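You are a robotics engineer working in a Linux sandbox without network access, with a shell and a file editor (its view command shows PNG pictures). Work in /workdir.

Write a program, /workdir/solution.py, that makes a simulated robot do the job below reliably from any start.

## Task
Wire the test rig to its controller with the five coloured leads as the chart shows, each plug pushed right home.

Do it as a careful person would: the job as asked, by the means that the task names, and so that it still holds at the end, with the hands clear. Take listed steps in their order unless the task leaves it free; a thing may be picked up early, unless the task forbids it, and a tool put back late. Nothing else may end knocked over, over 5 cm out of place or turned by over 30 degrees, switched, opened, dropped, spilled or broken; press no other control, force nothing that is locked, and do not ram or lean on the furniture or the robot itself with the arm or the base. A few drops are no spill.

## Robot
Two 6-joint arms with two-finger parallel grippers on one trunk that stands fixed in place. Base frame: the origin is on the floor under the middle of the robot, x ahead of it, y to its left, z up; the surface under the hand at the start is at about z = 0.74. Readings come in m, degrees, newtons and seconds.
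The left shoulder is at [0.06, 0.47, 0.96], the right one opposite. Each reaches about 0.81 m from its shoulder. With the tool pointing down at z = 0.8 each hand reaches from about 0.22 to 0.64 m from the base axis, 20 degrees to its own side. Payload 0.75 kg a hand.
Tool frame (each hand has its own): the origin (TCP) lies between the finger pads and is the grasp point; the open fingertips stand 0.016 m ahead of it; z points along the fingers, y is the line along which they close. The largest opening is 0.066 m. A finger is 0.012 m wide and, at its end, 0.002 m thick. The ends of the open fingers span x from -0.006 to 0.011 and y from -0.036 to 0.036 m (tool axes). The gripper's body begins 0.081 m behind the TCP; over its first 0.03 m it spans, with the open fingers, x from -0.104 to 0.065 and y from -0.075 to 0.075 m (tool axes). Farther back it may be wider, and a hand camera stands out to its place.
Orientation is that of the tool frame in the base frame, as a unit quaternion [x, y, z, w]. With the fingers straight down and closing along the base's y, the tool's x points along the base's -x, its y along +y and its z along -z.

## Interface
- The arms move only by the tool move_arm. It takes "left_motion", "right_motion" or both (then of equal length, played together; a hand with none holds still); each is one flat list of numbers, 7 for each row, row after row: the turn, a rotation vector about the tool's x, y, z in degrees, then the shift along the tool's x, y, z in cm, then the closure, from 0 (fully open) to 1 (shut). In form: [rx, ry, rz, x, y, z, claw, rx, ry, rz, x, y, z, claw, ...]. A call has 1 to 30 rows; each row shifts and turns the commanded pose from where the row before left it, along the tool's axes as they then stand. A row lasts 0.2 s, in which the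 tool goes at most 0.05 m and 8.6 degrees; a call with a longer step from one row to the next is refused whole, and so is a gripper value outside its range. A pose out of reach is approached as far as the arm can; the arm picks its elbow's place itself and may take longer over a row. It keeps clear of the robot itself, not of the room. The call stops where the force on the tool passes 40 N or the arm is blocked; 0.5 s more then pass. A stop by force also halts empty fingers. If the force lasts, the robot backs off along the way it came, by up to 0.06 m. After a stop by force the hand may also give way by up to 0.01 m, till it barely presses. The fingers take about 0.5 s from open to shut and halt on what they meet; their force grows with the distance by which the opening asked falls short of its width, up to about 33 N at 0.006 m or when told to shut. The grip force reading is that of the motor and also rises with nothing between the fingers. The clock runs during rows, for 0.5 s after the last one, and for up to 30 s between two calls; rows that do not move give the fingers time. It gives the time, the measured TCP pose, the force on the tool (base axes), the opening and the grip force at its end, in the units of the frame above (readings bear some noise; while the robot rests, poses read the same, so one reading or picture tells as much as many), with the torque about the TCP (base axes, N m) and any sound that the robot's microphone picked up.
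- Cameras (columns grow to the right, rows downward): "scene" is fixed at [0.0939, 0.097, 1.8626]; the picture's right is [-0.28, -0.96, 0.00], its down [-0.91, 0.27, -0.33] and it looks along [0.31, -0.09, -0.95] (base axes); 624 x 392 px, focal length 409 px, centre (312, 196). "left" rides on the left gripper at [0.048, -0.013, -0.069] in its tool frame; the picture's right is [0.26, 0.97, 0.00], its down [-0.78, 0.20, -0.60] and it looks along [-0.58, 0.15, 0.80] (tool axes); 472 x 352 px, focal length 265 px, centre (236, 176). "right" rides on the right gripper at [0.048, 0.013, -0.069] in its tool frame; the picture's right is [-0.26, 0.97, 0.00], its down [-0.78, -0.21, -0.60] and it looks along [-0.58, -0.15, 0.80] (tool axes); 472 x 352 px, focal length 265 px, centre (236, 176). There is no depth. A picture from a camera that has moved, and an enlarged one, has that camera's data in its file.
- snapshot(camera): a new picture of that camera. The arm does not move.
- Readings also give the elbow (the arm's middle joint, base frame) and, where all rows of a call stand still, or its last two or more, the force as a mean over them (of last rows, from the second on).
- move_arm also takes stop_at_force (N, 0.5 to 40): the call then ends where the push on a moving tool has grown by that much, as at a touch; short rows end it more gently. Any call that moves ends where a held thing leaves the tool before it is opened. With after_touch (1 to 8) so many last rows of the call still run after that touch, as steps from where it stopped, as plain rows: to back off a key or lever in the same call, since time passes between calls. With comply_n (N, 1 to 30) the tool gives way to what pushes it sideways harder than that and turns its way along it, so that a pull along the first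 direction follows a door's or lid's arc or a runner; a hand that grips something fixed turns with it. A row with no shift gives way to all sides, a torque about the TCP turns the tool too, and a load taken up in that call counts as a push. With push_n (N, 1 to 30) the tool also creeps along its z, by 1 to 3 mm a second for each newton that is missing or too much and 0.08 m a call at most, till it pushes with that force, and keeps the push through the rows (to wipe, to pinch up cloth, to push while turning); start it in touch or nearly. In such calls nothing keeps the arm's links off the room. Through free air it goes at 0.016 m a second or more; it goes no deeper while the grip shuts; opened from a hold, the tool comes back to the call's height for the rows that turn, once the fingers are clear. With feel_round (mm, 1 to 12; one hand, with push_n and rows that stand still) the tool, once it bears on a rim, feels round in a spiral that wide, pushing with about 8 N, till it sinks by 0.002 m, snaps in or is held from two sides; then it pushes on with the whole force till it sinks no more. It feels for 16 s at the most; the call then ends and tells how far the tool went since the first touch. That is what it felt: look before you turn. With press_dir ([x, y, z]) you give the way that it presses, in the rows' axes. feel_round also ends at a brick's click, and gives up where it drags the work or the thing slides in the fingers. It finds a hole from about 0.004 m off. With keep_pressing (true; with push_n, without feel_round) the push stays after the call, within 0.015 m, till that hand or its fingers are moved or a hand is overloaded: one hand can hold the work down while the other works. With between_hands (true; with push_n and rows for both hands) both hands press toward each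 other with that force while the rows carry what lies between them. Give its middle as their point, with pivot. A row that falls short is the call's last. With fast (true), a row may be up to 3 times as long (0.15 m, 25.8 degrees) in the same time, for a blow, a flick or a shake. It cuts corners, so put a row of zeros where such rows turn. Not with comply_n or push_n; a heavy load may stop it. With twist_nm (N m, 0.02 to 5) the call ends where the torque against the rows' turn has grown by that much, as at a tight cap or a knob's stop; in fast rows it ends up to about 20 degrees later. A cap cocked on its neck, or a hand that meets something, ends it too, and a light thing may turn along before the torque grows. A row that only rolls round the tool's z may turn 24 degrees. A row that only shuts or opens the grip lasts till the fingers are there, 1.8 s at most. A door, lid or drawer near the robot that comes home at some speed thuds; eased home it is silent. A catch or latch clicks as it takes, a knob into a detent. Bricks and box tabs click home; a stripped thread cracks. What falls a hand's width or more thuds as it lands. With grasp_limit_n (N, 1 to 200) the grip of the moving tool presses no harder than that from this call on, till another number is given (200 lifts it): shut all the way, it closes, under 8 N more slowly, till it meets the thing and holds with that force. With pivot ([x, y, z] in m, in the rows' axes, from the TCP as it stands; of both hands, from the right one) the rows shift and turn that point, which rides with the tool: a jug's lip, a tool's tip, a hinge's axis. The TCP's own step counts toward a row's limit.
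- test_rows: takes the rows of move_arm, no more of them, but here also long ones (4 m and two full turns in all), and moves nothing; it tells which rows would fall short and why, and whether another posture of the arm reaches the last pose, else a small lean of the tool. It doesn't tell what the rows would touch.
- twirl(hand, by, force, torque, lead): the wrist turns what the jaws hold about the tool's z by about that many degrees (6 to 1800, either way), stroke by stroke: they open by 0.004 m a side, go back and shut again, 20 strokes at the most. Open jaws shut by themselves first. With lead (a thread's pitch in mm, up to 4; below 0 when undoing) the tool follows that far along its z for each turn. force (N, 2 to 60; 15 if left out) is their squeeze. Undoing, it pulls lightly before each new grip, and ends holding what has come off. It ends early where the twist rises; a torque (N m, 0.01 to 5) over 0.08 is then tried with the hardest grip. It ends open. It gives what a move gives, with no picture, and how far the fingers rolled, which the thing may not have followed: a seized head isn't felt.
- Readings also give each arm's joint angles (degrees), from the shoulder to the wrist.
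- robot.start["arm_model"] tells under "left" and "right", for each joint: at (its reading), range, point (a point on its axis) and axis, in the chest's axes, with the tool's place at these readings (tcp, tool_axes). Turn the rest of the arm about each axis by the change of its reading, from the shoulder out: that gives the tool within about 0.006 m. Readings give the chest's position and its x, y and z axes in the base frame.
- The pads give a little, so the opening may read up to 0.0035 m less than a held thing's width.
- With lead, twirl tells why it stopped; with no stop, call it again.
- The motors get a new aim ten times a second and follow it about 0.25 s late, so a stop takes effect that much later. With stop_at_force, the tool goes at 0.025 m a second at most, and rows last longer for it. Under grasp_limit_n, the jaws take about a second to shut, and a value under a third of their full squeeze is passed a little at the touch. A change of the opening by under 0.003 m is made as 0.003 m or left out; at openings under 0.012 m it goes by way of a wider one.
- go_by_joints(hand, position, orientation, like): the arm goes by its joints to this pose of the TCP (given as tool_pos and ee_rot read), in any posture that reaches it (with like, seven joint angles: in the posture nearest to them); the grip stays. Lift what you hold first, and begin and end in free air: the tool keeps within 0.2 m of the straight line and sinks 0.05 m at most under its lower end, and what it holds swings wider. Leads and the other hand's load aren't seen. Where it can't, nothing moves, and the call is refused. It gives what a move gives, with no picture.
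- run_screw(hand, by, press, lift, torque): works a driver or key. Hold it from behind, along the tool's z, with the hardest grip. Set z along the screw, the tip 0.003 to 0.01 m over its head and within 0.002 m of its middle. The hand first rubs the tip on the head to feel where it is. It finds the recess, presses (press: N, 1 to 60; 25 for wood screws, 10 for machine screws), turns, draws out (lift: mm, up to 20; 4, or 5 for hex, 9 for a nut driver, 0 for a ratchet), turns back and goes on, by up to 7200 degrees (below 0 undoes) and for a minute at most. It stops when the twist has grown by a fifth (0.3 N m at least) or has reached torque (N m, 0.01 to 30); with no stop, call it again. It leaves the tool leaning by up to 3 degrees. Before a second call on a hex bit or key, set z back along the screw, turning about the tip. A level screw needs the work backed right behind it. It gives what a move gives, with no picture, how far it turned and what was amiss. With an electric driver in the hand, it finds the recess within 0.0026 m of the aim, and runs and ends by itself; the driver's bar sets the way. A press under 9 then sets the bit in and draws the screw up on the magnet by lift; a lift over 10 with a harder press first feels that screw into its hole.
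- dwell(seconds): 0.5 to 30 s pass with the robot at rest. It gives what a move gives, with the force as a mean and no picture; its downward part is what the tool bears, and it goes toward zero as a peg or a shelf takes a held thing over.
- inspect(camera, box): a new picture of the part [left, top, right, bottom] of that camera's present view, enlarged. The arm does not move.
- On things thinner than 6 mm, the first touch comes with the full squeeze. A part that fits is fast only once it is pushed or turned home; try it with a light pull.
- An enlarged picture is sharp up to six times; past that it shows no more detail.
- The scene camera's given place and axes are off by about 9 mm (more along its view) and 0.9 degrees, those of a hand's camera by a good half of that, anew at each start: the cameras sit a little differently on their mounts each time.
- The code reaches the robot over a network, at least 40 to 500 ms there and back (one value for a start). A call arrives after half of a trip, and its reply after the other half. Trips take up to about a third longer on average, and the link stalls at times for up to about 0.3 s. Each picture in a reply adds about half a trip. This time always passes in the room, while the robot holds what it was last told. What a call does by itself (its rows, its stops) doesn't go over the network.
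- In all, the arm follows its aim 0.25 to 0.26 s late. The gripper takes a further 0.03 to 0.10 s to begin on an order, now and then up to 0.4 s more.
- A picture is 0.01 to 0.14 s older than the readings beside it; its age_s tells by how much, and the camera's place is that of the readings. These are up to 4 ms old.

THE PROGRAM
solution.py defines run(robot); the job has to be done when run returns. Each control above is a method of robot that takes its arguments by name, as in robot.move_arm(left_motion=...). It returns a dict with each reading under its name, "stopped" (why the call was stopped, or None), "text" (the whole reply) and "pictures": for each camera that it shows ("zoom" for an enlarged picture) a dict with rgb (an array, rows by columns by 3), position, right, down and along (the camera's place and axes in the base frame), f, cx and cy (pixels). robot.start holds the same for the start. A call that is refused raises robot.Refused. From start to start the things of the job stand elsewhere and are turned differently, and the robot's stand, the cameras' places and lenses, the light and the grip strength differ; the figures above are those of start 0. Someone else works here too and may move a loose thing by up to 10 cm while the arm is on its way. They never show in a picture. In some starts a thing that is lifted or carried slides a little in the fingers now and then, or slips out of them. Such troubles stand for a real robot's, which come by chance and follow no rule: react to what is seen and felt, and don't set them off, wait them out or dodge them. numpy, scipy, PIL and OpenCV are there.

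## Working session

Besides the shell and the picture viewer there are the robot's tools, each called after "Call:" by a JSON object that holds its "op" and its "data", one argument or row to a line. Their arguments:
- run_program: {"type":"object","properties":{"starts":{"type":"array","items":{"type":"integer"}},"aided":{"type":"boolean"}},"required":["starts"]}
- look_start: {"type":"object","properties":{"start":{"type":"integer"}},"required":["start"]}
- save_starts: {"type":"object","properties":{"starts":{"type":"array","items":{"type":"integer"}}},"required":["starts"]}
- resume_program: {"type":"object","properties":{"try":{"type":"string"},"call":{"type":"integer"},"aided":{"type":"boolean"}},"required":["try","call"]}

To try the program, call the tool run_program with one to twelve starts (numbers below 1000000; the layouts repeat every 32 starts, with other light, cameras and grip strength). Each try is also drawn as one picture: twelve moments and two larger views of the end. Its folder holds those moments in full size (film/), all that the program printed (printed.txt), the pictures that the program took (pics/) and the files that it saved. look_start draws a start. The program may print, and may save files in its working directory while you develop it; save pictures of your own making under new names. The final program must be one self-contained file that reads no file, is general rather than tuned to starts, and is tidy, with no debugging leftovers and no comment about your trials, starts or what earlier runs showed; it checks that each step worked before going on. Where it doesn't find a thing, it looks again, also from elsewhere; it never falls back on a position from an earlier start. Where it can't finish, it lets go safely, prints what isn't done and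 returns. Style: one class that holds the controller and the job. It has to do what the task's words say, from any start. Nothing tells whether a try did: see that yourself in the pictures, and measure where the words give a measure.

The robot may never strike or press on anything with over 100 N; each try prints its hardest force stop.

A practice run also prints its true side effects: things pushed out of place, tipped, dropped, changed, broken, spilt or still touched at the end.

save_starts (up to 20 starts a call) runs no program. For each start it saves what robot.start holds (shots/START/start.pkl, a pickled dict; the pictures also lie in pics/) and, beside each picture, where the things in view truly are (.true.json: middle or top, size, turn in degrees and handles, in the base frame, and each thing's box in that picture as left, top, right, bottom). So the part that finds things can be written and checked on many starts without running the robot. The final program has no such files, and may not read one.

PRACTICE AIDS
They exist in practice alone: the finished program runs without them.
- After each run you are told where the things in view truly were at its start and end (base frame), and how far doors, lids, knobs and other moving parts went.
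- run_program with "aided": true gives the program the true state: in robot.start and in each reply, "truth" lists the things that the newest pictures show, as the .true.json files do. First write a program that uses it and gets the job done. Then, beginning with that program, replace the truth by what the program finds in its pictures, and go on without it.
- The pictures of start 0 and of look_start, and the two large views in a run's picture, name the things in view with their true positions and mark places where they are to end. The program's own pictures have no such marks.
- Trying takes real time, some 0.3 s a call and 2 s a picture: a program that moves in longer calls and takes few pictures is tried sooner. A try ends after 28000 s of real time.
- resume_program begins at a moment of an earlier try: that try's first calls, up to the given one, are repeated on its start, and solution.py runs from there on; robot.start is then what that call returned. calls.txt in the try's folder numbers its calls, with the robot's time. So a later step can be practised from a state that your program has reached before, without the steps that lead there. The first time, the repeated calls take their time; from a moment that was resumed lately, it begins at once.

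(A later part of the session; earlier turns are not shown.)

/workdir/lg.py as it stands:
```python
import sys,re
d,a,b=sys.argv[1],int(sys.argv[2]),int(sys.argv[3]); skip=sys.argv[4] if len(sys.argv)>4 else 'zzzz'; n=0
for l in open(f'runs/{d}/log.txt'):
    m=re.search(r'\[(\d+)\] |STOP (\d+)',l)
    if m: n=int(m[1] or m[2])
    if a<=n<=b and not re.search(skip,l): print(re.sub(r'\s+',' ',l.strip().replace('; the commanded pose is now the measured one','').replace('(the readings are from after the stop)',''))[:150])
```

```bash
cd /workdir && sed -n 1000,1460p solution.py
```

```text
        """A picture of a plug's place, in which the other leads are marked as things that may cover it."""
        view = self.look(hand, self.plug_box(plug, margin))
        others = cv2.blur(self.shows_others(view.rgb, colour).astype(np.float32), (7, 7)) > 0.9
        view.others = (others & (view.hidden == 0)).astype(np.uint8)
        view.hidden |= others
        return view

    @staticmethod
    def block(pose, low, high):
        """Points that fill a block in a pose's frame."""
        return carry(pose, list(product(*(np.arange(first, last + 1e-4, 0.002) for first, last in zip(low, high)))))

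    def share(self, view, mask, points, outside=0):
        """How many of the points lie on a mask of the picture."""
        return self.sample(mask, self.project(view, points), outside).mean()

    def filled(self, view, plug, colour):
        """How much of a plug's body has its colour in the picture, of the part that nothing covers."""
        rgb = self.flatten(view, self.block(plug, (0.002 - PLUG_BODY, -0.006, 0), (-0.001, 0.006, 0)))
        bare = ~np.isnan(rgb[:, 0]) & ~self.shows_others(rgb, colour)
        return self.is_colour(rgb, colour).mean() / max(bare.mean(), 0.2)

    def fit_lying(self, view, colour, starts):
        """The best fit of a plug that lies flat or, failing that, has its tail held up by the cord."""
        image, outline, fits = self.strength(view, colour), self.plug_outline(view), []

        def merit(fit):
            plug, hits = fit
            return (np.nansum(2 * hits - 1) + 20 * self.filled(view, plug, colour)
                    + 4 * plug[:3, 0] @ starts[0][:3, 0] - 0.5 * max(dip(plug) - 5, 0))

        for angle in (0, 12, 24, 36):
            # The height is held at first, lest the plug and its shadow pass for a nearer plug.
            plug, _ = max((self.fit(view, image, outline, start @ turn("y", angle), [0.01, 0.01, 0.0001, 20, 1, 15],
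                                    reach=0.04) for start in starts), key=merit)
            fits += [self.fit(view, image, outline, plug, [0.003, 0.003, 0.0015, 20, 3, 5],
                              plug @ frame((0, aside, 0)), reach=0.012)
                     for aside in (0, -0.002, 0.002, -0.004, 0.004)]
            if np.nanmean(max(fits, key=merit)[1]) > 0.8:
                break
        return max(fits, key=merit)

    def sight(self, hand, colour, guess, within):
        """A lying plug's pose as the hand camera shows it near the guess, and whether other leads crowd it."""
        view = self.look_past_others(hand, colour, guess, within + 0.01)
        x, y, z = guess[:3, 3]
        grid = self.table_grid((x - 0.1, x + 0.1), (y - 0.1, y + 0.1), z, 0.001)
        starts = [plug @ half_turn for plug in self.plugs_in(self.flatten(view, grid), grid, colour)[:2]
                  for half_turn in (np.eye(4), frame((-0.032, 0, 0)) @ turn("z", 180))]
        plug, hits = self.fit_lying(view, colour, [frame((x, y, z)) @ turn("z", heading(guess)), *starts])
        if (np.nansum(hits) < 14 or np.nanmean(hits) < 0.55 or self.filled(view, plug, colour) < 0.5
                or norm(plug[:3, 3] - guess[:3, 3]) > 0.02 + 1.5 * within):
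            raise RuntimeError("no plug lies where it was seen")
        height = np.clip(plug[2, 3], TABLE + PLUG_RADIUS - 0.003, TABLE + PLUG_RADIUS + 0.006)
        plug = frame((*plug[:2, 3], height)) @ turn("zy", heading(plug), dip(plug) if dip(plug) > 8 else 0)
        surroundings = self.block(plug, (-0.04, -0.012, 0.004), (0.012, 0.012, 0.018))
        return plug, self.share(view, view.others, surroundings) > 0.01

    @staticmethod
    def unrolled(held):
        """A held plug's pose, rolled about its own axis till its y lies across the fingers."""
        axis = held[:3, 0]
        across = (0, 1, 0) - axis[1] * axis
        across /= norm(across)
        return frame(held[:3, 3], np.column_stack([axis, across, np.cross(axis, across)]))

    def holds(self, hand):
        return self.arms[hand].load is not None and ON_BODY[0] < self.opening(hand) < ON_BODY[1] + 0.001

    def fit_held(self, hand, view):
        """The held plug's pose in the tool's frame."""
        tool, load = self.pose(hand), self.arms[hand].load
        axis = load.pose[:3, 0] * (1, 0, 1) / norm(load.pose[:3:2, 0])
        prior = self.unrolled(frame(load.pose[:3, 3] * (1, 0, 1), axis[:, None]))
        shifts = [(x, 0, z) for x in (-0.005, 0, 0.005) for z in (-0.003, 0, 0.003)]
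        plug, hits = self.best_fit(view, self.strength(view, load.colour), self.plug_outline(view), tool @ prior,
                                   [0.005, 0.0007, 0.003, 2, 5, 1.5], shifts, reach=0.025)
        if np.nansum(hits) < 15 or np.nanmean(hits) < 0.55:
            raise RuntimeError("the plug does not sit right in the fingers")
        return self.unrolled(inverse(tool) @ plug)

    def fit_socket(self, view, socket, plug, colour, spread):
        """A socket's pose, bettered by what the picture shows of its disc past the plug."""
        pin = np.vstack([self.ring(x, 0.003, 8) for x in (0, PIN[colour])])
        for solid in (*self.plug_solids(), pin):
            self.hide(view, carry(plug, solid), 0.003)
        segments = self.circle((0, 0, 0), DISC_RADIUS, 64)
        shifts = np.mgrid[-1:2, -1:2, -1:2].reshape(3, -1).T * spread
        seen, hits = self.best_fit(view, self.strength(view, "black"), lambda pose: segments, socket,
                                   [*spread, 0.01, 0.01, 0.01], shifts, reach=0.015)
        return seen if np.nansum(hits) > 10 and np.nanmean(hits) > 0.6 else socket

    def stands_out(self, hand, colour):
        """Look down on a socket; returns how far its plug is from home, or None if it has none."""
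        socket = self.target(hand, colour)
        for back, up, tilt in ((0.035, 0.095, 8), (0.06, 0.075, 15)):
            stand = socket @ frame((-back, 0, up))
            roll = self.easiest_roll(hand, [stand], tilt)
            self.move(hand, stand @ frame((0, up * np.tan(np.radians(-roll)), 0)) @ attitude(tilt, roll))
            view = self.look(hand, self.plug_box(socket, 0.02))
            whole = deepcopy(view)
            # The socket's disc may have the plug's own colour.
            self.hide(view, carry(socket, self.ring(0, DISC_RADIUS + 0.003, 16)))
            plug, hits = self.best_fit(view, self.strength(view, colour), self.plug_outline(view), socket,
                                       [0.005, 0.002, 0.0002, 20, 3, 3],
                                       [(x, 0, 0) for x in (0, -0.004, -0.008, -0.012)], reach=0.02)
            if np.nansum(hits) >= 12 and self.filled(view, plug, colour) >= 0.4:
                return -(inverse(self.fit_socket(whole, socket, plug, colour, (0.002, 0.002, 0.0001))) @ plug)[0, 3]
        return None

    # -------------------------------------------------------------- handling

    def hover(self, hand, pose):
        """Go to a pose over the table, by a high way where it is far."""
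        here = self.pose(hand)
        high = [frame((0, 0, max(TABLE + 0.18 - end[2, 3], 0))) @ end for end in (here, pose)]
        self.move(hand, *([] if is_close(pose, here, 0.08, 45) else high), pose)

    def line_up(self, hand, colour, plug, spaces):
        """Bring the open fingers round a lying plug; returns its pose, the grip and whether other leads crowd it."""
        grip = self.plan_grip(hand, plug, spaces)
        self.set_claw(hand, 0.05)
        for plans_left in (2, 1, 0):
            over = hovering(plug @ grip.tool)
            self.hover(hand, over)
            plug, _ = self.sight(hand, colour, plug, 0.04)
            if plans_left:
                grip = self.plan_grip(hand, plug, spaces)
            if is_close(hovering(plug @ grip.tool), over, 0.045, 25):
                break
        self.set_claw(hand, grip.opening + 0.012)
        self.move(hand, plug @ grip.tool @ frame((0, 0, -0.035)), stride=0.02)
        plug, crowded = self.sight(hand, colour, plug, 0.006)
        if crowded:
            plug = self.edge_in(hand, colour, plug, grip)
        else:
            self.set_claw(hand, grip.opening)
            self.settle(hand, plug @ grip.tool @ frame((0, 0, -0.016)), 0.0015, 3)
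        self.move(hand, plug @ grip.tool @ frame((0, 0, -0.006)), stride=0.012)
        self.settle(hand, plug @ grip.tool, 0.001, 3)
        return plug, grip, crowded

    def edge_in(self, hand, colour, plug, grip):
        """Slide the shut fingers over a plug and open them there, so that no other lead gets between them.

        Returns the plug's pose after that.
        """
        tips = carry(grip.tool, (HEEL, TIP_FRONT))
        rise = PLUG_RADIUS + 0.0015 - (tips[:, 1:] @ -grip.tool[1:3, 2]).min() / norm(grip.tool[1:3, 2])
        entry = plug @ grip.tool @ frame((0, 0, -rise / norm(grip.tool[1:3, 2])))
        above = frame((0, 0, -0.04))
        self.move(hand, entry @ above, stride=0.02)
        view = self.look_past_others(hand, colour, plug, 0.04)

        def risk(start):
            crossing = self.share(view, view.hidden, self.block(start, (-0.006, -0.006, 0), (0.016, 0.006, 0.016)), 1)
            return crossing + 3 * norm(gap(start, entry)) + (self.room(start, 0.0) < 0.003)

        start = min((frame((x, y, 0)) @ entry for x, y in product(np.arange(-0.03, 0.031, 0.006), repeat=2)), key=risk)
        self.set_opening(hand, 0.0)
        self.move(hand, start @ above, start @ frame((0, 0, -0.004)), stride=0.015)
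        self.settle(hand, start, 0.001, 2)
        self.settle(hand, entry, 0.0015, 2)
        self.set_opening(hand, grip.opening)
        return self.sight(hand, colour, plug, 0.006)[0]

    def draw_back(self, hand):
        """Draw the held plug back from under the other leads."""
        load = self.arms[hand].load
        goal = frame(-0.035 * load.origin[:3, 0] + (0, 0, 0.004)) @ self.pose(hand)
        if self.room(goal, 0.015) > 0.003:
            self.move(hand, goal, stride=0.012)
            load.origin = load.origin @ frame((-0.035, 0, 0))

    def is_fouled(self, hand):
        """Lift the held plug a little; returns whether another lead comes along on it."""
        load = self.arms[hand].load
        self.move(hand, frame((0, 0, 0.03)) @ self.pose(hand), stride=0.012)
        plug = self.pose(hand) @ load.pose
        view = self.look_past_others(hand, load.colour, plug, 0.012)
        return self.share(view, view.others, self.block(plug, (-0.026, -0.003, 0.004), (0, 0.003, 0.004))) > 0.04

    def pick(self, hand, colour, plug):
        """Take hold of a lying plug; one that cannot be gripped firmly is first laid in a better place."""
        spaces = {place: self.elbow_room(colour, plug, place) for place in GRIP_PLACES}
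        for _ in range(5):
            plug, grip, crowded = self.line_up(hand, colour, plug, spaces)
            self.set_opening(hand, 0.0)
            least, most = GRIP_PLACES[grip.place]
            if not least < self.opening(hand) < most:
                spaces[grip.place] = min(spaces[grip.place], most / 2 + 0.004) - 0.004
                self.let_go(hand)
                continue
            socket = self.target(hand, colour)
            self.arms[hand].load = SimpleNamespace(
                colour=colour, pose=inverse(self.pose(hand)) @ plug, origin=plug, socket=socket,
                roll=self.easiest_roll(hand, [socket @ frame((-back, 0, 0.008)) for back in (0.005, 0.06)]))
            if crowded:
                self.draw_back(hand)
            if grip.firm and not (crowded and self.is_fouled(hand)):
                return
            plug, spaces = self.lay(hand), dict.fromkeys(GRIP_PLACES, np.inf)
        raise RuntimeError("the plug cannot be gripped firmly")

    def tug(self, hand, colour):
        """Draw a plug that cannot be found or taken into the open by its cord."""
        cord = self.table.grid[self.table.leads[colour]]
        if not len(cord):
            raise RuntimeError("the lead is not in sight")
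        end, rgb, grid = cord[np.argmax(SIDE[hand] * cord[:, 1])], self.table.rgb, self.table.grid
        self.set_claw(hand, 0.05)
        tool = self.plan_tug(hand, colour, rgb, grid, end)
        self.hover(hand, hovering(tool))
        x, y, z = tool[:3, 3]
        grid = self.table_grid((x - 0.05, x + 0.05), (y - 0.05, y + 0.05), TABLE + 0.004, 0.001)
        tool = self.plan_tug(hand, colour, self.flatten(self.look(hand), grid), grid, end)
        self.set_claw(hand, 0.03)
        self.move(hand, tool @ frame((0, 0, -0.04)), tool @ frame((0, 0, -0.004)), stride=0.015)
        self.settle(hand, tool, 0.001, 2)
        self.set_opening(hand, 0.0)
        pull = (tool[:3, 3] - end) * (1, 1, 0)
        pull *= np.clip(norm(pull) + 0.02, 0.08, 0.14) / norm(pull)
        pull[0] = np.clip(tool[0, 3] + pull[0], 0.29, self.boxes[hand].pose[0, 3] - 0.1) - tool[0, 3]
        way = [frame(share * pull + (0, 0, up)) @ tool for share, up in ((0.1, 0.05), (0.9, 0.05), (1, 0.012))]
        self.move(hand, *way, stride=0.015)
        self.let_go(hand)
        self.shunned.clear()

    def lay(self, hand):
        """Put the held plug down at a free spot and let go; returns the spot."""
        spot = self.free_spot(hand)
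        goal = spot @ inverse(self.arms[hand].load.pose)
        self.move(hand, *self.way_out(hand, 0.045, 0.01), frame((0, 0, 0.035)) @ goal, frame((0, 0, 0.006)) @ goal,
                  stride=0.02)
        self.settle(hand, goal, 0.002, 2)
        self.let_go(hand)
        return spot

    def let_go(self, hand):
        self.arms[hand].load = None
        self.set_opening(hand, 0.026)
        self.move(hand, self.pose(hand) @ frame((0, 0, -0.05)), stride=0.02)

    def put_back(self, hand, colour):
        """Empty a hand whose plug did not get into its socket."""
        load = self.arms[hand].load
        if load and self.opening(hand) > 0.002 and self.pose(hand)[2, 3] > TABLE + 0.025:
            self.lay(hand)
        elif self.arms[hand].claw == 1:
            self.let_go(hand)

    def bring(self, hands):
        """Carry the held plugs in step to the front of their sockets; returns whether they got there."""
        for _ in range(3):
            ways = {}
            for hand in filter(self.holds, hands):
                load = self.arms[hand].load
                load.pose = self.unrolled(load.pose)
                ways[hand] = [*self.way_out(hand, 0.08, 0.025), self.offer(hand, 0.065, 0.035), self.offer(hand, 0.05)]
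            if not ways or not self.drive(ways, 0.025):
                return True
        return False

    def insert(self, hand, colour):
        """Line the held plug up with its socket and push it in."""
        load, pin = self.arms[hand].load, PIN[colour]
        for up, within in ((0, 0.0015), (0, 0.001), (-0.002, 0.001), (0.002, 0.001)):
            if not self.holds(hand):
                raise RuntimeError("the plug slipped from the fingers")
            self.settle(hand, self.offer(hand, 0.04), 0.003, 2)
            view = self.look(hand, np.vstack([self.plug_box(self.pose(hand) @ load.pose, 0.012),
                                              carry(load.socket, self.ring(0, 0.016, 8))]))
            load.pose = self.fit_held(hand, view)
            load.socket = frame((0, 0, up)) @ self.fit_socket(
                view, self.target(hand, colour), self.pose(hand) @ load.pose, colour, (0.002, 0.002, 0.002))
            home = self.offer(hand, 0.0)
            if self.room(home, 0.015) < 0.001 or not is_close(load.pose, inverse(self.hold()), 0.012, 14):
                raise RuntimeError("the plug has slid too far in the fingers")
            for back in (0.014, 0.008, 0.003):
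                self.move(hand, self.offer(hand, pin + back), stride=0.012)
            self.settle(hand, self.offer(hand, pin + 0.003), within, 3)
            # A plug that jams half way in goes on better with a new grip.
            if self.press(hand, home, load.socket[:3, 0], pin, entered=False) < pin / 2 and self.holds(hand):
                return
            self.drive({hand: [self.offer(hand, pin + 0.01)]}, 0.005)
        raise RuntimeError("the plug does not go into its socket")

    def press(self, hand, home, way, pin, entered):
        """Push the held plug on, ever harder, till it sinks no more; returns how far it is from home."""
        def remainder():
            return (home[:3, 3] - self.pose(hand)[:3, 3]) @ way

        for force in FIRM_PUSHES if entered else PUSHES:
            left = remainder()
            goal = min(left - np.clip(left, 0.001, 0.003), pin - 0.004)
            if self.drive({hand: [frame(-goal * way) @ home]}, 0.004, force * way):
                return remainder()
            seated = force >= 16 and remainder() < 0.002 and left - remainder() < 0.0004
            # A pin that bears on the socket's rim would skid off it under a harder push.
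            missed = force >= 9 and remainder() > (pin / 2 if force >= 12 and not entered else pin - 0.0015)
            if seated or missed or remainder() < -0.003:
                break
        self.ease_off(hand, way)
        return remainder()

    def ease_off(self, hand, way):
        """Take the push off the tool, unless the robot has done so itself at an overload."""
        self.play({hand: [self.still(hand)]})
        if self.force(hand) @ way < -8:
            self.drive({hand: [self.pose(hand)]}, 0.01, 0.01 * way)
        else:
            self.drop_aim(hand)

    def reseat(self, hand, colour, out):
        """Grip a plug that stands out of its socket and push it on."""
        socket = self.target(hand, colour)
        home = socket @ turn("x", self.easiest_roll(hand, [socket])) @ self.hold()
        goal = frame(-out * socket[:3, 0]) @ home
        self.set_claw(hand, 0.028)
        self.move(hand, goal @ frame((0, 0, -0.06)), goal @ frame((0, 0, -0.015)), stride=0.02)
        self.settle(hand, goal, 0.0008, 4)
        self.set_opening(hand, 0.0)
        self.press(hand, home, socket[:3, 0], PIN[colour], entered=True)
        self.let_go(hand)

    def withdraw(self, *hands):
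        """Lift the empty hands clear of everything and park them."""
        for hand in hands:
            self.arms[hand].load = None
            self.set_claw(hand, max(self.opening(hand), 0.026))
            for _ in range(3):
                if self.pose(hand)[2, 3] < TABLE + 0.16:
                    self.drive({hand: self.way_out(hand, 0.2, 0.0)[1:]})
        self.park(*hands)

    # --------------------------------------------------------------- the job

    def prepare(self):
        """Calibrate the cameras and the arms, and measure where the sockets are."""
        for hand, side in SIDE.items():
            view = self.view_of(self.robot.start["pictures"][hand])
            for y in (0.3, 0.15, 0.4, None):
                if self.calibrate_camera(hand, view):
                    break
                if y is None:
                    raise RuntimeError(f"the {hand} camera does not show its fingers clearly")
                self.move(hand, frame((0.33, side * y, TABLE + 0.2)) @ attitude(0))
                view = self.look(hand)
        self.park(*SIDE)
        seen = self.boxes["right"].pose if any(self.find_boxes(self.look("scene")) for _ in range(2)) else None
        if seen is None:
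            self.unpark("right")
            self.move("right", frame((0.42, -0.18, TABLE + 0.42)) @ attitude(0))
            if not self.find_boxes(self.look("right")):
                raise RuntimeError("the controller is not in sight")
        for hand in ("right", "left"):
            self.survey(hand)
        self.park(*SIDE)
        if seen is not None:
            self.scene.pose = self.boxes["right"].pose @ inverse(seen) @ self.scene.pose

    def check(self, hand, colour):
        """See that a plug is home, and press it on where it is not."""
        for tries_left in (2, 1, 0):
            self.plugged.pop((hand, colour), None)
            out = self.stands_out(hand, colour)
            if out is None:
                raise RuntimeError("the socket is empty")
            self.plugged[hand, colour] = out
            if out < HOME_GAP:
                return
            if tries_left:
                self.reseat(hand, colour, out)
        raise RuntimeError("the plug does not go right home")

    def plug_in(self, hand, colour):
        self.insert(hand, colour)
        self.let_go(hand)
        self.check(hand, colour)

    def attempt(self, step, hand, colour, *more):
        """Do a step on one end of a lead; returns whether it worked."""
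        try:
            step(hand, colour, *more)
        except (RuntimeError, self.robot.Refused) as why:
            print(f"{hand} hand, {colour} lead: {why}")
            self.troubles.append((hand, colour))
            return False
        return True

    def connect(self, colour, plugs):
        """Take up a lead by its loose ends and plug them in; the hands end empty and parked."""
        self.unpark(*plugs)
        for hand, plug in plugs.items():
            if not self.attempt(self.pick, hand, colour, plug):
                self.shunned.append(plug)
                break
        else:
            if self.bring(plugs):
                for hand in plugs:
                    self.attempt(self.plug_in, hand, colour)
            else:
                self.troubles += [(hand, colour) for hand in plugs]
        for hand in plugs:
            self.attempt(self.put_back, hand, colour)
        self.withdraw(*plugs)

    def recover(self, hand, colour):
        """Look for a missing plug in its socket, or else draw it out by its cord."""
        self.unpark(hand)
        self.set_claw(hand, FULL_OPENING)
        self.attempt(self.check, hand, colour)
        if (hand, colour) not in self.plugged:
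            self.attempt(self.tug, hand, colour)
        self.withdraw(hand)

    def check_all(self):
        self.unpark(*SIDE)
        for hand in SIDE:
            self.set_claw(hand, FULL_OPENING)
            for colour in sorted(PIN, key=lambda colour: CHART[colour][hand == "right"]):
                self.attempt(self.check, hand, colour)
            self.withdraw(hand)

    def undone(self):
        return [end for end in product(SIDE, PIN) if self.plugged.get(end, np.inf) >= HOME_GAP]

    def plug_all(self, patience):
        """Plug in the loose ends, till none is left or so many steps have failed."""
        while len(self.troubles) < patience:
            missing = [end for end in self.undone() if end not in self.plugged]
            if not missing:
                return
            task = self.choose(self.scan(), whole=True) or self.choose(self.scan(closely=True), whole=False)
            if task:
                self.connect(*task)
            else:
                self.recover(*min(missing, key=self.troubles.count))

    def wire(self):
        self.prepare()
        for patience in (10, 20, 30):
            self.plug_all(patience)
            self.check_all()
            if not self.undone():
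                return

    def run(self):
        try:
            self.wire()
        except (RuntimeError, self.robot.Refused) as why:
            print(f"Stopped: {why}")
            for hand in SIDE:
                self.set_opening(hand, max(self.opening(hand), 0.026))
        for hand, colour in self.undone():
            print(f"Not done: the {colour} plug is not home in the {self.boxes[hand].name}")


def run(robot):
    Wiring(robot).run()
```

```bash
cd /workdir && cp solution.py final_b.py && cp -r src src_v8 && cat rec.py && cat runs/043_start4004/printed.txt | head -30; cat runs/043_start5009/printed.txt | head; wc -l runs/043_start4004/log.txt runs/043_start5009/log.txt
```

```text
import pickle,time,traceback
from PIL import Image
np.set_printoptions(precision=4,suppress=True,linewidth=170)
class Rec:
    def __init__(s,r): s.r=r; s.start=r.start; s.Refused=r.Refused; s.st=r.start; s.pics=[]; s.n=0; s.truth=None; s.w=None
    def __getattr__(s,n):
        def f(**k):
            r=getattr(s.r,n)(**k); s.n+=1
            if r.get('truth'): s.truth=r['truth']
            if 'left_tool_pos' in r: s.st=r
            if r.get('stopped'): print('  STOP',s.n,r['stopped'])
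            return r
        return f
LOG=[]
def mm(v): return np.round(1000*np.asarray(v),1)
def dg(v): return np.round(np.degrees(v),1)
class Dev(Wiring):
    k=0
    def note(s,tag,*a):
        if tag in('sight','held','socket'):
            view,pose,hits=a[:3]; segs=a[3] if len(a)>3 else s.plug_outline(view)(pose)
            im=np.clip(view.rgb*170,0,255); im[view.hidden>0]=im[view.hidden>0]*.8+(25,0,25); im=im.astype('u1')
            for i,q in enumerate(s.project(view,carry(pose,segs.mean(1)))):
                c=(0,255,255) if len(hits)!=len(segs) or hits[i]==1 else (255,0,255) if hits[i]==0 else (120,120,120)
                if np.abs(q).max()<3000: cv2.circle(im,(int(q[0]),int(q[1])),1,c,-1)
            s.k+=1; Image.fromarray(im).save(f'o{s.robot.n:03d}_{s.k:03d}_{tag}.jpg',quality=90)
            print(f' [{s.robot.n}]',tag,mm(pose[:3,3]),'ypr',Rotation.from_matrix(pose[:3,:3]).as_euler('ZYX',degrees=True).round(1),'hits',int(np.nansum(hits)),int(np.sum(hits==0)))
        elif tag in('edge','foul'):
            view,pose=a[:2]; im=np.clip(view.rgb*170,0,255); im[view.hidden>0]=im[view.hidden>0]*.8+(25,0,25); im=im.astype('u1')
            pts=[(carry(pose,s.plug_outline(view)(pose).mean(1)),(0,255,255))]+[(carry(t,[(x,0,z) for x in(-.002,.011) for z in(.016,.01,.004)]),c) for t,c in zip(a[2:-1],((255,255,0),(255,0,0)))]
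            for P,c in pts:
                for q in s.project(view,P): cv2.circle(im,(int(q[0]),int(q[1])),2,c,-1)
            s.k+=1; Image.fromarray(im).save(f'o{s.robot.n:03d}_{s.k:03d}_{tag}.jpg',quality=90); print(f' [{s.robot.n}]',tag,*[mm(t[:3,3]) for t in a[2:-1]],round(float(a[-1]),3))
        elif tag=='scan': Image.fromarray(np.clip(np.nan_to_num(a[0][::-1,::-1])*170,0,255).astype('u1')).save(f'scan{s.robot.n:03d}.jpg',quality=92)
        else: print(f' [{s.robot.n}]',tag,*[round(float(x),4) if isinstance(x,float) else x if not isinstance(x,np.ndarray) else mm(x[:3,3]) if x.shape==(4,4) else mm(x) for x in a])
    def connect(s,colour,plugs):
        print(f'== [{s.robot.n}] t={s.state["time_s"]}',colour,*[(h,*mm(p[:2,3]).tolist(),round(heading(p)),'space',float(mm(s.elbow_room(colour,p)))) for h,p in plugs.items()]); Wiring.connect(s,colour,plugs)
        if s.robot.truth: print('   truth',[(t['centre'],t['tilt']) for t in s.robot.truth if t['name']==colour+' plug'])
    def scan(s,closely=False):
        s.dump(f'w{s.robot.n:03d}.pkl'); r=Wiring.scan(s,closely); print(f' [{s.robot.n}] loose',closely,{c:[(*np.round(1000*p[:2,3]).astype(int).tolist(),round(heading(p))) for p in v] for c,v in r.items() if v}); return r
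    def insert(s,hand,colour):
        print(f' [{s.robot.n}] insert',hand,colour); s.dump(f'i{s.robot.n:03d}.pkl'); Wiring.insert(s,hand,colour)
    def survey(s,h):
        Wiring.survey(s,h); print('survey',h,s.robot.n,dg(s.arms[h].offsets),mm(s.boxes[h].pose[:3,3]),round(heading(s.boxes[h].pose),2))
    def play(s,rows):
        r=Wiring.play(s,rows)
        for h in rows: LOG.append((h,s.robot.n,s.arms[h].aim,s.reading(h),s.joints(h),s.state[h+'_ft_force'],s.state[h+'_moment'],bool(r),False))
        return r
    def drive(s,ways,*a,**k):
        r=Wiring.drive(s,ways,*a,**k)
        if r and 'reach' in r: print('  STOP',s.robot.n,r)
        for h,p in ways.items():
            m=gap(p[-1],s.pose(h))
            if not r and not is_close(p[-1],s.pose(h),.02,5): print(f' [{s.robot.n}] FAR',h,mm(p[-1][:3,3]),mm(m[:3]),dg(m[3:]),dg(s.joints(h)))
        return r
    def settle(s,hand,goal,*a,**k):
        n=s.robot.n; m0=gap(goal,s.pose(hand)); Wiring.settle(s,hand,goal,*a,**k); m=gap(goal,s.pose(hand))
        print(f' [{s.robot.n}] settle',mm(m0[:3]),dg(m0[3:]),'->',mm(m[:3]),dg(m[3:]),s.robot.n-n,'calls F',s.state[hand+'_ft_force'])
    def dump(s,name='w.pkl'):
        pickle.dump({k:v for k,v in vars(s).items() if k not in('robot','table','state')},open(name,'wb'))
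def revive(robot,name):
    r=Rec(robot); w=Dev.__new__(Dev); vars(w).update(pickle.load(open(name,'rb'))); w.robot=r; w.state=robot.start
    return r,w
def logged(w,job):
    import sys,io
    t0=time.time(); out=sys.stdout; sys.stdout=open('log.txt','w')
    try: job()
    except Exception: traceback.print_exc(file=sys.stdout); traceback.print_exc(file=out)
    finally:
        sys.stdout.close(); sys.stdout=out; pickle.dump(LOG,open('moves.pkl','wb'))
        L=open('log.txt').read().split('\n'); print('\n'.join(l[:110] for l in L if ' lead: ' in l or l.startswith(('Stopped','Not done')))); print('gaps',[round(1000*float(v),1) for v in w.plugged.values()],'real',round(time.time()-t0))
def run(robot):
    w=Dev(Rec(robot)); logged(w,w.run)
left hand, black lead: the plug has slid too far in the fingers
left hand, black lead: the plug has slid too far in the fingers
left hand, yellow lead: the plug has slid too far in the fingers
left hand, black lead: the plug slipped from the fingers
left hand, red lead: the plug has slid too far in the fingers
left hand, black lead: the plug has slid too far in the fingers
left hand, black lead: the plug has slid too far in the fingers
left hand, yellow lead: the socket is empty
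right hand, yellow lead: the socket is empty
gaps [-0.1, 0.1, 0.2, 0.0, 0.3, 0.6, 0.6, 0.7, 0.6, 0.4] real 2143
left hand, red lead: the plug does not go right home
left hand, red lead: the plug does not go right home
right hand, yellow lead: the socket is empty
right hand, yellow lead: stopped in row 11 (right hand): the force on the tool passed its limit at 40 N (the r
gaps [1.4, 0.5, 0.2, 0.1, 0.5, 0.5, 0.3, 1.1, 0.6, 0.0] real 1695
  497 runs/043_start4004/log.txt
  473 runs/043_start5009/log.txt
  970 total
```

```bash
cd /workdir && grep -n "self.note(" src/*.py | cut -c1-220
```

```text
src/b_arm.py:141:            self.note("RESYNC", hand, sag, self.force(hand) / 1000)
src/f_job.py:17:        self.note("scan", rgb)
src/f_job.py:302:        self.note("sight", view, plug, hits)
src/f_job.py:330:        self.note("held", view, plug, hits)
src/f_job.py:344:        self.note("socket", view, seen, hits, segments)
src/f_job.py:361:            self.note("sight", view, plug, hits)
src/f_job.py:386:        self.note("plan", hand, grip.way, grip.firm, round(grip.cost, 1), self.room(plug @ grip.tool, grip.opening))
src/f_job.py:416:        self.note("edge", view, plug, start, entry, risk(start))
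src/f_job.py:438:        self.note("foul", view, plug, self.share(view, view.others, self.block(plug, (-0.026, -0.003, 0.004), (0, 0.003, 0.004))))
src/f_job.py:447:            self.note("gripped", hand, self.opening(hand))
src/f_job.py:476:        self.note("tug", hand, end, tool, round(heading(tool)))
src/f_job.py:481:        self.note("gripped", hand, self.opening(hand))
src/f_job.py:493:        self.note("spot", hand, spot, round(heading(spot)))
src/f_job.py:510:            self.note("putback", hand, colour)
src/f_job.py:540:            self.note("inhand", load.pose, round(np.degrees(np.arctan2(load.pose[2, 0], -load.pose[0, 0])), 1), load.roll, self.room(home, 0.015))
src/f_job.py:559:            self.note("press", force, gap(self.pose(hand), home)[:3], self.state[hand + "_ft_force"])
src/f_job.py:568:        self.note("pressed", force, gap(self.pose(hand), home)[:3], self.state[hand + "_ft_force"])
src/f_job.py:578:            self.note("RELAXED", hand, self.force(hand) / 1000)
src/f_job.py:634:            self.note("seat", hand, colour, out and round(1000 * out, 1))
src/f_job.py:686:        self.note("finalcheck")
```

```bash
cd /workdir && python3 lg.py 043_start4004 0 260 'sight|settle|plan|gripped|loose' | head -110
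```

```text
survey right 11 [ 0. -0.4 0.5 0.8 1.7 0.4] [ 485.8 -165.3 739.8] 0.05
survey left 22 [ 0.6 0.1 -0.1 -3.7 3.1 -1.2] [486.3 264.1 738.9] 0.1
== [26] t=44.0 blue ('left', 359.8, 403.6, 98, 'space', 34.29999923706055) ('right', 451.7, -292.2, -83, 'space', 44.0)
[44] spot right [ 371. -208.2 747.4] -60
[60] insert left blue
[62] held [449.2 114.4 786.9] ypr [ 0.5 -0.4 -0.2] hits 37 0
[62] socket [489. 114.8 788.9] ypr [ 0.1 -0. -0. ] hits 45 0
[62] inhand [-13. 0.3 19.7] 25.0 -0.0 0.0055
[68] press 2 [-12.9 0.8 -2.7] [8.8, -9.6, -5.9]
[69] press 6 [-6.8 -0.1 -0.1] [-14.4, 11.9, 1.7]
[70] press 9 [-5. 0.1 -0.1] [-14.3, 6.6, 0.5]
[71] press 12 [-3.5 0.3 -0.2] [-21.2, 10.5, -0.5]
[72] press 14 [-2.2 0.3 -0.1] [-19.8, 7.1, -1.1]
[73] press 16 [1.5 0.8 0.4] [-22.9, 10.6, -3.1]
[74] pressed 16 [1.8 0.7 0.3] [-30.6, 12.5, 1.0]
[80] socket [486.8 113. 788.9] ypr [0.1 0. 0. ] hits 39 0
[80] seat left blue 0.2
[80] insert right blue
[83] held [ 448.2 -174.9 788.1] ypr [ 0.1 0.2 -3. ] hits 38 0
[83] socket [ 485.9 -176. 790.3] ypr [0.1 0. 0. ] hits 43 0
[83] inhand [-13. -0.4 18.9] 25.2 0.0 0.0113
[86] press 2 [-11.9 0.2 -0.6] [-9.4, -9.2, 2.1]
[87] press 6 [-6.5 -0.1 -0.4] [-13.8, -10.3, 4.1]
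[88] press 9 [-5. -0.2 -0.3] [-19.4, -11.6, 1.5]
[89] press 12 [-3.6 0.1 -0.1] [-24.3, -13.3, 1.6]
[90] press 14 [ 1. -0.2 -0.3] [-17.8, -3.6, 0.5]
[91] press 16 [ 1.3 -0.2 -0.2] [-32.7, -14.0, 1.5]
[92] pressed 16 [ 1.3 -0.2 -0.2] [-32.5, -13.2, 1.1]
[98] socket [ 486.4 -175. 789.8] ypr [ 0.1 -0. -0. ] hits 39 0
[98] seat right blue 0.4
== [104] t=157.7 black ('left', 223.8, 283.7, 90, 'space', 23.899999618530273) ('right', 235.8, -396.3, -90, 'space', 47.099998474121094)
[114] spot left [299. 271.4 747.4] 91
[137] insert left black
[139] held [445.7 355.1 790.1] ypr [ 2.9 -4.3 -28.4] hits 31 9
[139] socket [490.5 350. 793.7] ypr [ 0.1 -0. 0. ] hits 32 0
[139] inhand [-11.8 -0.3 15.7] 20.2 -30.0 -0.0017
left hand, black lead: the plug has slid too far in the fingers
[139] insert right black
[141] held [443.8 -95.9 791. ] ypr [-0.3 1.9 0.3] hits 28 16
[141] socket [485.4 -96. 790.1] ypr [ 0.1 0. -0. ] hits 33 0
[141] inhand [-9.9 0.2 19.4] 26.9 0.0 0.009
[144] press 2 [-17.3 -0.6 0.8] [-9.8, -11.3, 2.8]
[145] press 6 [-12.6 -0.1 -0. ] [-10.5, -8.2, 4.0]
[146] press 9 [-11.9 0.1 -0.4] [-12.8, -6.0, 1.2]
[147] press 12 [-7.4 -0.3 -0.2] [-10.0, -0.3, -1.3]
[148] press 14 [-4.6 -0.2 0.1] [-25.6, -13.4, 1.4]
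[149] press 16 [-0.3 -0.2 0.8] [-27.7, -12.6, 0.9]
[150] pressed 16 [-0.1 0.1 0.9] [-32.9, -16.7, 0.6]
[156] socket [485.5 -94.7 789.8] ypr [0.1 0. 0. ] hits 39 0
[156] seat right black 0.4
[156] putback left black
[156] spot left [299. 267.4 747.4] 91
== [168] t=264.2 black ('left', 309.5, 258.5, 68, 'space', 24.399999618530273)
STOP 178 stopped in row 1 (left hand): the force on the tool passed its limit at 40 N 
[179] insert left black
[181] held [446.6 356.4 787.9] ypr [ -0.3 -1.4 -31.1] hits 34 5
[181] socket [489.6 350.2 793.2] ypr [ 0.1 -0. 0. ] hits 32 0
[181] inhand [-12.2 0.5 19.1] 24.0 -30.0 0.001
left hand, black lead: the plug has slid too far in the fingers
[181] putback left black
[181] spot left [307. 267.9 747.4] 69
== [191] t=311.8 yellow ('left', 257.9, 259.2, 105, 'space', 23.5) ('right', 425.7, -386.2, -83, 'space', 96.19999694824219)
[198] edge [261.6 246.4 775.5] [261.6 246.4 775.5] 0.003
[210] foul 0.0
[223] insert left yellow
[225] held [447.2 264. 788.9] ypr [ 0.8 -1.4 -1.9] hits 37 0
[225] socket [488.9 264.7 789.1] ypr [ 0.1 -0. -0. ] hits 45 0
[225] inhand [-12. 0.4 17.5] 23.5 -0.0 0.0007
left hand, yellow lead: the plug has slid too far in the fingers
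[225] insert right yellow
[227] held [ 447.9 -238.4 791.4] ypr [-1. -2. -3.2] hits 45 0
[227] socket [ 486. -235.4 790.9] ypr [ 0.1 0. -0. ] hits 33 0
[227] inhand [-11.1 -0.5 19.7] 23.5 0.0 0.0098
[230] press 2 [-11.9 -0.7 -0.9] [-8.8, -5.8, 4.8]
[231] press 6 [-6.6 -0.3 -0.3] [-15.0, -8.7, 3.7]
[232] press 9 [-4.9 -0.3 -0.4] [-18.9, -9.5, 3.4]
[233] press 12 [-3.4 -0.1 -0. ] [-25.5, -11.5, 3.2]
[234] press 14 [ 0.1 -0.3 0. ] [-20.4, -6.8, 0.0]
[235] press 16 [ 0.8 -0.4 -0.2] [-32.5, -12.0, 1.0]
[236] pressed 16 [ 1. -0.4 -0.3] [-31.1, -9.1, 5.2]
[242] socket [ 486. -234.8 789.8] ypr [ 0.1 -0. -0. ] hits 40 0
[242] seat right yellow 0.3
[242] putback left yellow
[242] spot left [275. 201.6 747.4] 100
== [252] t=407.0 yellow ('left', 297.3, 225.7, 60, 'space', 38.70000076293945)
```

```bash
cd /workdir && python3 lg.py 043_start4004 252 900 'sight|settle|plan|gripped|loose|socket \[|press [0-9]|spot|held' | head -90
```

```text
== [252] t=407.0 yellow ('left', 297.3, 225.7, 60, 'space', 38.70000076293945)
[265] insert left yellow
[267] inhand [-11.6 0.2 20.1] 24.7 -0.0 0.0038
[277] pressed 18 [0.6 0.7 1.2] [-33.5, 8.9, -0.8]
[283] seat left yellow 0.2
== [288] t=459.8 black ('left', 452.8, 250.2, 30, 'space', 18.399999618530273)
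[302] insert left black
left hand, black lead: the plug slipped from the fingers
[302] putback left black
== [311] t=505.9 red ('left', 317.8, 385.6, 98, 'space', 57.099998474121094) ('right', 329.7, -338.2, -83, 'space', 40.70000076293945)
[334] insert left red
[336] inhand [-12.4 0.2 17.2] 23.7 -20.0 -0.0002
left hand, red lead: the plug has slid too far in the fingers
[336] insert right red
[338] inhand [-12.3 -0.3 18.5] 25.1 10.0 0.0106
STOP 345 stopped in row 2 (right hand): the force on the tool passed its limit at 40 N 
[349] seat right red 0.6
[349] putback left red
== [360] t=590.6 red ('left', 331.3, 387.7, 60, 'space', 72.0999984741211)
[370] insert left red
[372] inhand [-11.6 0.1 19.1] 25.5 -20.0 0.0027
STOP 382 stopped in row 1 (left hand): the force on the tool passed its limit at 40 N 
[386] seat left red 0.6
== [391] t=642.1 green ('left', 241.5, 378.5, 68, 'space', 48.20000076293945) ('right', 277.8, -352.3, -90, 'space', 91.69999694824219)
[425] insert left green
[427] inhand [-11.9 0.2 21.4] 26.0 -0.0 0.0076
[438] pressed 20 [4. 0.9 1.7] [-28.8, 9.7, 1.2]
[444] seat left green -0.1
[444] insert right green
[447] inhand [-13.1 -0.4 19.1] 25.4 0.0 0.0118
[456] pressed 16 [ 1.7 0.2 -0.1] [-30.0, -6.2, 1.0]
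[462] seat right green 0.1
== [468] t=753.8 black ('left', 468.8, 308.2, 30, 'space', 54.099998474121094)
[492] insert left black
[494] inhand [-12.1 0.2 18. ] 23.9 -30.0 -0.0012
left hand, black lead: the plug has slid too far in the fingers
[494] putback left black
== [503] t=824.9 black ('left', 430.6, 286.6, 7, 'space', 51.29999923706055)
[513] insert left black
[515] inhand [-12.9 0.1 19.7] 23.8 -30.0 0.0003
left hand, black lead: the plug has slid too far in the fingers
[515] putback left black
== [524] t=867.5 black ('left', 438.6, 286.6, 7, 'space', 56.599998474121094)
[535] insert left black
[537] inhand [-12.8 0.3 18.9] 25.0 -30.0 0.0035
[546] pressed 16 [ 1.6 0.2 -0.9] [-34.5, 3.9, 5.7]
[552] seat left black 0.5
[554] finalcheck
[557] seat left red -0.0
[559] seat left black -0.2
[563] seat left yellow None
left hand, yellow lead: the socket is empty
[565] seat left green 0.1
[567] seat left blue 0.4
[571] seat right red 0.6
[573] seat right black 0.9
[575] seat right blue 0.8
[579] seat right yellow None
right hand, yellow lead: the socket is empty
[581] seat right green 0.2
== [586] t=962.0 yellow ('left', 388.8, 230.7, 0, 'space', 57.29999923706055) ('right', 357.8, -192.3, -90, 'space', 29.700000762939453)
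[606] insert left yellow
[608] inhand [-13.9 0.2 19.1] 25.4 -0.0 0.0066
[617] pressed 16 [ 1.5 0.2 -0.1] [-34.6, 11.4, 4.0]
[623] seat left yellow 0.1
[623] insert right yellow
[625] inhand [-12. 0.2 19.2] 24.4 0.0 0.0111
[634] pressed 16 [1.1 1. 0.7] [-33.8, -12.6, 1.8]
[640] seat right yellow 0.4
[643] finalcheck
[646] seat left red -0.1
[648] seat left black 0.1
[650] seat left yellow 0.2
[652] seat left green 0.0
[654] seat left blue 0.3
[658] seat right red 0.6
[660] seat right black 0.6
[662] seat right blue 0.7
[664] seat right yellow 0.6
[666] seat right green 0.4
```

```bash
cd /workdir && python3 lg.py 043_start5009 0 900 'sight|settle|plan|gripped|loose|socket \[|press [0-9]|spot|held' | head -90
```

```text
survey right 11 [-0.7 -0.9 1.2 3.2 -1.4 4.6] [ 543.1 -162.8 739.1] 0.24
survey left 24 [-0. -0.2 0.2 -0.6 -1.3 -2.5] [549.1 260.5 739.6] 0.71
== [28] t=38.1 yellow ('left', 509.1, 392.2, 90, 'space', 80.0) ('right', 499.1, -303.8, -90, 'space', 9.600000381469727)
[77] insert left yellow
[79] inhand [-11.3 0.4 17.5] 25.1 -0.0 0.0051
STOP 87 stopped in row 1 (left hand): the force on the tool passed its limit at 40 N 
[91] seat left yellow 0.1
[91] insert right yellow
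[94] inhand [-12.8 -0.2 18.2] 24.7 0.0 0.0111
STOP 102 stopped in row 1 (right hand): the force on the tool passed its limit at 40 N 
[106] seat right yellow 0.2
== [112] t=134.8 blue ('left', 391.1, 388.1, 98, 'space', 6.5) ('right', 431.1, -329.8, -90, 'space', 45.79999923706055)
[119] edge [412.7 335.7 775.6] [412.7 335.7 775.6] 0.017
[144] edge [420.2 315.1 777.1] [414.2 315.1 777.1] 0.018
[159] foul 0.018
[170] insert left blue
[172] inhand [-11.6 0.4 17.1] 23.8 -10.0 0.0028
STOP 180 stopped in row 1 (left hand): the force on the tool passed its limit at 40 N 
[184] seat left blue 0.2
[184] insert right blue
[187] inhand [-12.6 -0.3 19. ] 25.3 0.0 0.0106
STOP 195 stopped in row 1 (right hand): the force on the tool passed its limit at 40 N 
[199] seat right blue 0.3
== [205] t=233.0 red ('left', 461.1, 302.1, 98, 'space', 6.5) ('right', 487.1, -441.7, -83, 'space', 176.6999969482422)
[212] edge [477.7 292.9 774. ] [477.7 292.9 774. ] 0.0
[236] edge [470.8 201.9 776.5] [458.8 213.9 776.5] 0.054
[250] foul 0.0
[260] insert left red
[262] inhand [-12.8 0.2 20.4] 25.4 -0.0 0.008
STOP 270 stopped in row 1 (left hand): the force on the tool passed its limit at 40 N 
[274] seat left red 3.5
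STOP 285 stopped in row 4 (left hand): the force on the tool passed its limit at 40 N 
[289] seat left red 3.6
STOP 299 stopped in row 5 (left hand): the force on the tool passed its limit at 40 N 
[303] seat left red 4.2
left hand, red lead: the plug does not go right home
[303] insert right red
[306] inhand [-12.7 -0.2 19.1] 24.6 30.0 0.0091
STOP 315 stopped in row 2 (right hand): the force on the tool passed its limit at 40 N 
[319] seat right red 0.3
== [325] t=365.2 black ('left', 385.1, 486.2, 90, 'space', 81.0) ('right', 414.6, 14.2, 60, 'space', 10.800000190734863)
[342] edge [407.3 -2.1 778.5] [413.3 -2.1 778.5] 0.018
[367] edge [363.3 -45.4 775.2] [363.3 -45.4 775.2] 0.0
[380] foul 0.0
[381] insert left black
[383] inhand [-12.2 0.1 18.1] 24.6 -0.0 0.0051
STOP 392 stopped in row 1 (left hand): the force on the tool passed its limit at 40 N 
[396] seat left black -0.0
[396] insert right black
[399] inhand [-13.8 0.2 20.5] 21.4 10.0 0.0116
STOP 408 stopped in row 2 (right hand): the force on the tool passed its limit at 40 N 
[412] seat right black 0.2
== [418] t=468.9 green ('left', 265.1, 426.1, 98, 'space', 170.5) ('right', 315.1, -335.7, -83, 'space', 206.8000030517578)
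[442] insert left green
[444] inhand [-12.1 0.2 20.6] 24.9 -0.0 0.0071
STOP 453 stopped in row 1 (left hand): the force on the tool passed its limit at 40 N 
[457] seat left green 0.3
[457] insert right green
[460] inhand [-12.7 -0.5 19.1] 25.0 0.0 0.0119
STOP 469 stopped in row 1 (right hand): the force on the tool passed its limit at 40 N 
[473] seat right green 0.1
[476] finalcheck
[479] seat left red 3.8
STOP 490 stopped in row 4 (left hand): the force on the tool passed its limit at 40 N 
[494] seat left red 3.6
STOP 505 stopped in row 3 (left hand): the force on the tool passed its limit at 40 N 
[509] seat left red 3.5
left hand, red lead: the plug does not go right home
[511] seat left black 0.3
[513] seat left yellow 2.2
STOP 524 stopped in row 6 (left hand): the force on the tool passed its limit at 40 N 
[528] seat left yellow 0.3
[530] seat left green 0.2
[532] seat left blue 0.6
[536] seat right red 0.4
[538] seat right black 0.3
[540] seat right blue 0.9
[544] seat right yellow None
right hand, yellow lead: the socket is empty
[546] seat right green -0.2
== [551] t=617.1 yellow ('right', 448.6, 18.2, -60, 'space', 58.599998474121094)
STOP 565 stopped in row 11 (right hand): the force on the tool passed its limit at 40 N 
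right hand, yellow lead: stopped in row 11 (right hand): the force on the tool passed its limit at 40 N 
[565] putback right yellow
== [575] t=650.3 yellow ('right', 418.6, -147.8, -60, 'space', 11.100000381469727)
[582] edge [ 411.9 -129.5 775. ] [ 417.9 -129.5 775. ] 0.018
[608] insert right yellow
[610] inhand [-11.8 0.1 18.1] 25.1 0.0 0.0103
[619] pressed 16 [ 1.5 0.6 -0.2] [-36.7, -7.8, 0.8]
[625] seat right yellow 0.6
```

```bash
cd /workdir && ls runs/043_start5009 | tr '\n' ' ' | cut -c1-3000; python3 lg.py 043_start5009 625 900 'settle|plan|gripped|loose|socket \[|press [0-9]|spot|held' | head -30;  python3 lg.py 043_start5009 260 275 'plan|gripped|loose|spot'
```

```text
calls.txt film film.png i077.pkl i091.pkl i170.pkl i184.pkl i260.pkl i303.pkl i381.pkl i396.pkl i442.pkl i457.pkl i608.pkl log.txt moves.pkl o031_001_sight.jpg o033_002_sight.jpg o043_003_sight.jpg o045_004_sight.jpg o053_005_sight.jpg o055_006_sight.jpg o068_007_sight.jpg o070_008_sight.jpg o079_009_held.jpg o079_010_socket.jpg o091_011_sight.jpg o091_012_socket.jpg o094_013_held.jpg o094_014_socket.jpg o106_015_sight.jpg o106_016_socket.jpg o115_017_sight.jpg o117_018_sight.jpg o119_019_edge.jpg o127_020_sight.jpg o140_021_sight.jpg o142_022_sight.jpg o144_023_edge.jpg o151_024_sight.jpg o159_025_foul.jpg o161_026_sight.jpg o163_027_sight.jpg o165_028_sight.jpg o172_029_held.jpg o172_030_socket.jpg o184_031_sight.jpg o184_032_socket.jpg o187_033_held.jpg o187_034_socket.jpg o199_035_sight.jpg o199_036_socket.jpg o208_037_sight.jpg o210_038_sight.jpg o212_039_edge.jpg o219_040_sight.jpg o232_041_sight.jpg o234_042_sight.jpg o236_043_edge.jpg o243_044_sight.jpg o250_045_foul.jpg o252_046_sight.jpg o254_047_sight.jpg o262_048_held.jpg o262_049_socket.jpg o274_050_sight.jpg o274_051_socket.jpg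 o289_052_sight.jpg o289_053_socket.jpg o303_054_sight.jpg o303_055_socket.jpg o306_056_held.jpg o306_057_socket.jpg o319_058_sight.jpg o319_059_socket.jpg o328_060_sight.jpg o330_061_sight.jpg o338_062_sight.jpg o340_063_sight.jpg o342_064_edge.jpg o350_065_sight.jpg o363_066_sight.jpg o365_067_sight.jpg o367_068_edge.jpg o372_069_sight.jpg o380_070_foul.jpg o383_071_held.jpg o383_072_socket.jpg o396_073_sight.jpg o396_074_socket.jpg o399_075_held.jpg o399_076_socket.jpg o412_077_sight.jpg o412_078_socket.jpg o421_079_sight.jpg o423_080_sight.jpg o433_081_sight.jpg o435_082_sight.jpg o444_083_held.jpg o444_084_socket.jpg o457_085_sight.jpg o457_086_socket.jpg o460_087_held.jpg o460_088_socket.jpg o473_089_sight.jpg o473_090_socket.jpg o479_091_sight.jpg o479_092_socket.jpg o494_093_sight.jpg o494_094_socket.jpg o509_095_sight.jpg o509_096_socket.jpg o511_097_sight.jpg o511_098_socket.jpg o513_099_sight.jpg o513_100_socket.jpg o528_101_sight.jpg o528_102_socket.jpg o530_103_sight.jpg o530_104_socket.jpg o532_105_sight.jpg o532_106_socket.jpg o536_107_sight.jpg o536_108_socket.jpg o538_109_sight.jpg o538_110_socket.jpg o540_111_sight.jpg o540_112_socket.jpg o542_113_sight.jpg o544_114_sight.jpg o546_115_sight.jpg o546_116_socket.jpg o554_117_sight.jpg o556_118_sight.jpg o578_119_sight.jpg o580_120_sight.jpg o582_121_edge.jpg o588_122_sight.jpg o599_123_sight.jpg o601_124_sight.jpg o610_125_held.jpg o610_126_socket.jpg o625_127_sight.jpg o625_128_socket.jpg o630_129_sight.jpg o630_130_socket.jpg o645_131_sight.jpg o645_132_socket.jpg o647_133_sight.jpg o647_134_socket.jpg o649_135_sight.jpg o649_136_socket.jpg o664_137_sight.jpg o664_138_socket.jpg o666_139_sight.jpg o666_140_socket.jpg o668_141_sight.jpg o668_142_socket.jpg o672_143_sight.jpg o672_144_socket.jpg o674_145_sight.jpg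 o674_146_socket.jpg o676_147_sight.jpg o676_148_socket.jpg o678_149_sight.jpg o67
[625] sight [ 542.8 -232. 789.2] ypr [-0.3 0.6 13.7] hits 35 0
[625] seat right yellow 0.6
[627] finalcheck
[630] sight [539.3 411.8 789.1] ypr [3.8 0.4 9.8] hits 49 0
[630] seat left red 8.5
STOP 641 stopped in row 6 (left hand): the force on the tool passed its limit at 46 N 
[645] sight [546.8 412.7 788.4] ypr [ 0.8 0.2 24.1] hits 40 0
[645] seat left red 1.4
[647] sight [548. 347.9 789.2] ypr [ 1.3 -0.3 8.1] hits 40 0
[647] seat left black 0.5
[649] sight [546.7 259.3 789.6] ypr [ 3.7 -0.6 -0.3] hits 42 0
[649] seat left yellow 1.8
STOP 660 stopped in row 4 (left hand): the force on the tool passed its limit at 40 N 
[664] sight [548.5 259.6 789.6] ypr [ 0.8 -0.4 0.6] hits 39 0
[664] seat left yellow 0.2
[666] sight [548.2 185. 789.6] ypr [ 0.8 -0.9 -1.9] hits 41 0
[666] seat left green 0.1
[668] sight [549.9 108.9 789.7] ypr [ 0.5 -1.4 -4.6] hits 41 0
[668] seat left blue 0.5
[672] sight [542.9 -30.3 788.4] ypr [ 1. -0.7 -14.8] hits 35 0
[672] seat right red 0.5
[674] sight [542.8 -90.2 788.5] ypr [ -0.1 -0.3 -13.7] hits 36 0
[674] seat right black 0.3
[676] sight [ 541.3 -170.5 789. ] ypr [-0.9 -0.2 -1.7] hits 38 0
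[676] seat right blue 1.1
[678] sight [ 542.5 -231.3 789.4] ypr [-0.3 0.4 12.4] hits 37 0
[678] seat right yellow 0.6
[680] sight [ 542.7 -290.9 789. ] ypr [ 0.4 -0.2 -2.5] hits 36 0
[680] seat right green 0.0
[260] insert left red
[261] settle [ 9.1 3.4 -5.2] [1.2 0.2 0.2] -> [-0.5 -0.2 1.6] [-0.3 0.1 -0. ] 1 calls F [-11.0, 1.3, 2.2]
[262] held [508. 416. 789.] ypr [ 0.9 -0.1 2.3] hits 37 8
[262] socket [548.2 415.8 789.6] ypr [ 0.7 -0. -0. ] hits 35 2
[262] inhand [-12.8 0.2 20.4] 25.4 -0.0 0.008
[265] settle [-0.2 -0.2 -0.4] [ 0.1 0.4 -0.1] -> [-0.2 -0.2 -0.4] [ 0.1 0.4 -0.1] 0 calls F [-11.2, 1.1, 2.9]
[265] press 2 [-16.8 -0. 0.4] [-11.2, 1.1, 2.9]
[266] press 6 [-9.5 -1.1 -0.7] [-16.6, 2.2, 2.4]
[267] press 9 [-6.4 -0.9 -0.5] [-18.3, 0.1, 1.5]
[268] press 12 [-3.9 -1.1 -0.6] [-30.5, 1.5, 1.7]
[269] press 14 [-2.2 -1.5 -0.5] [-37.6, 3.3, 4.2]
STOP 270 stopped in row 1 (left hand): the force on the tool passed its limit at 40 N 
[274] sight [544.2 412.6 789.2] ypr [ 0.8 -0.3 8.2] hits 41 1
[274] socket [547.8 412.8 789.6] ypr [0.7 0. 0. ] hits 30 6
[274] seat left red 3.5
```

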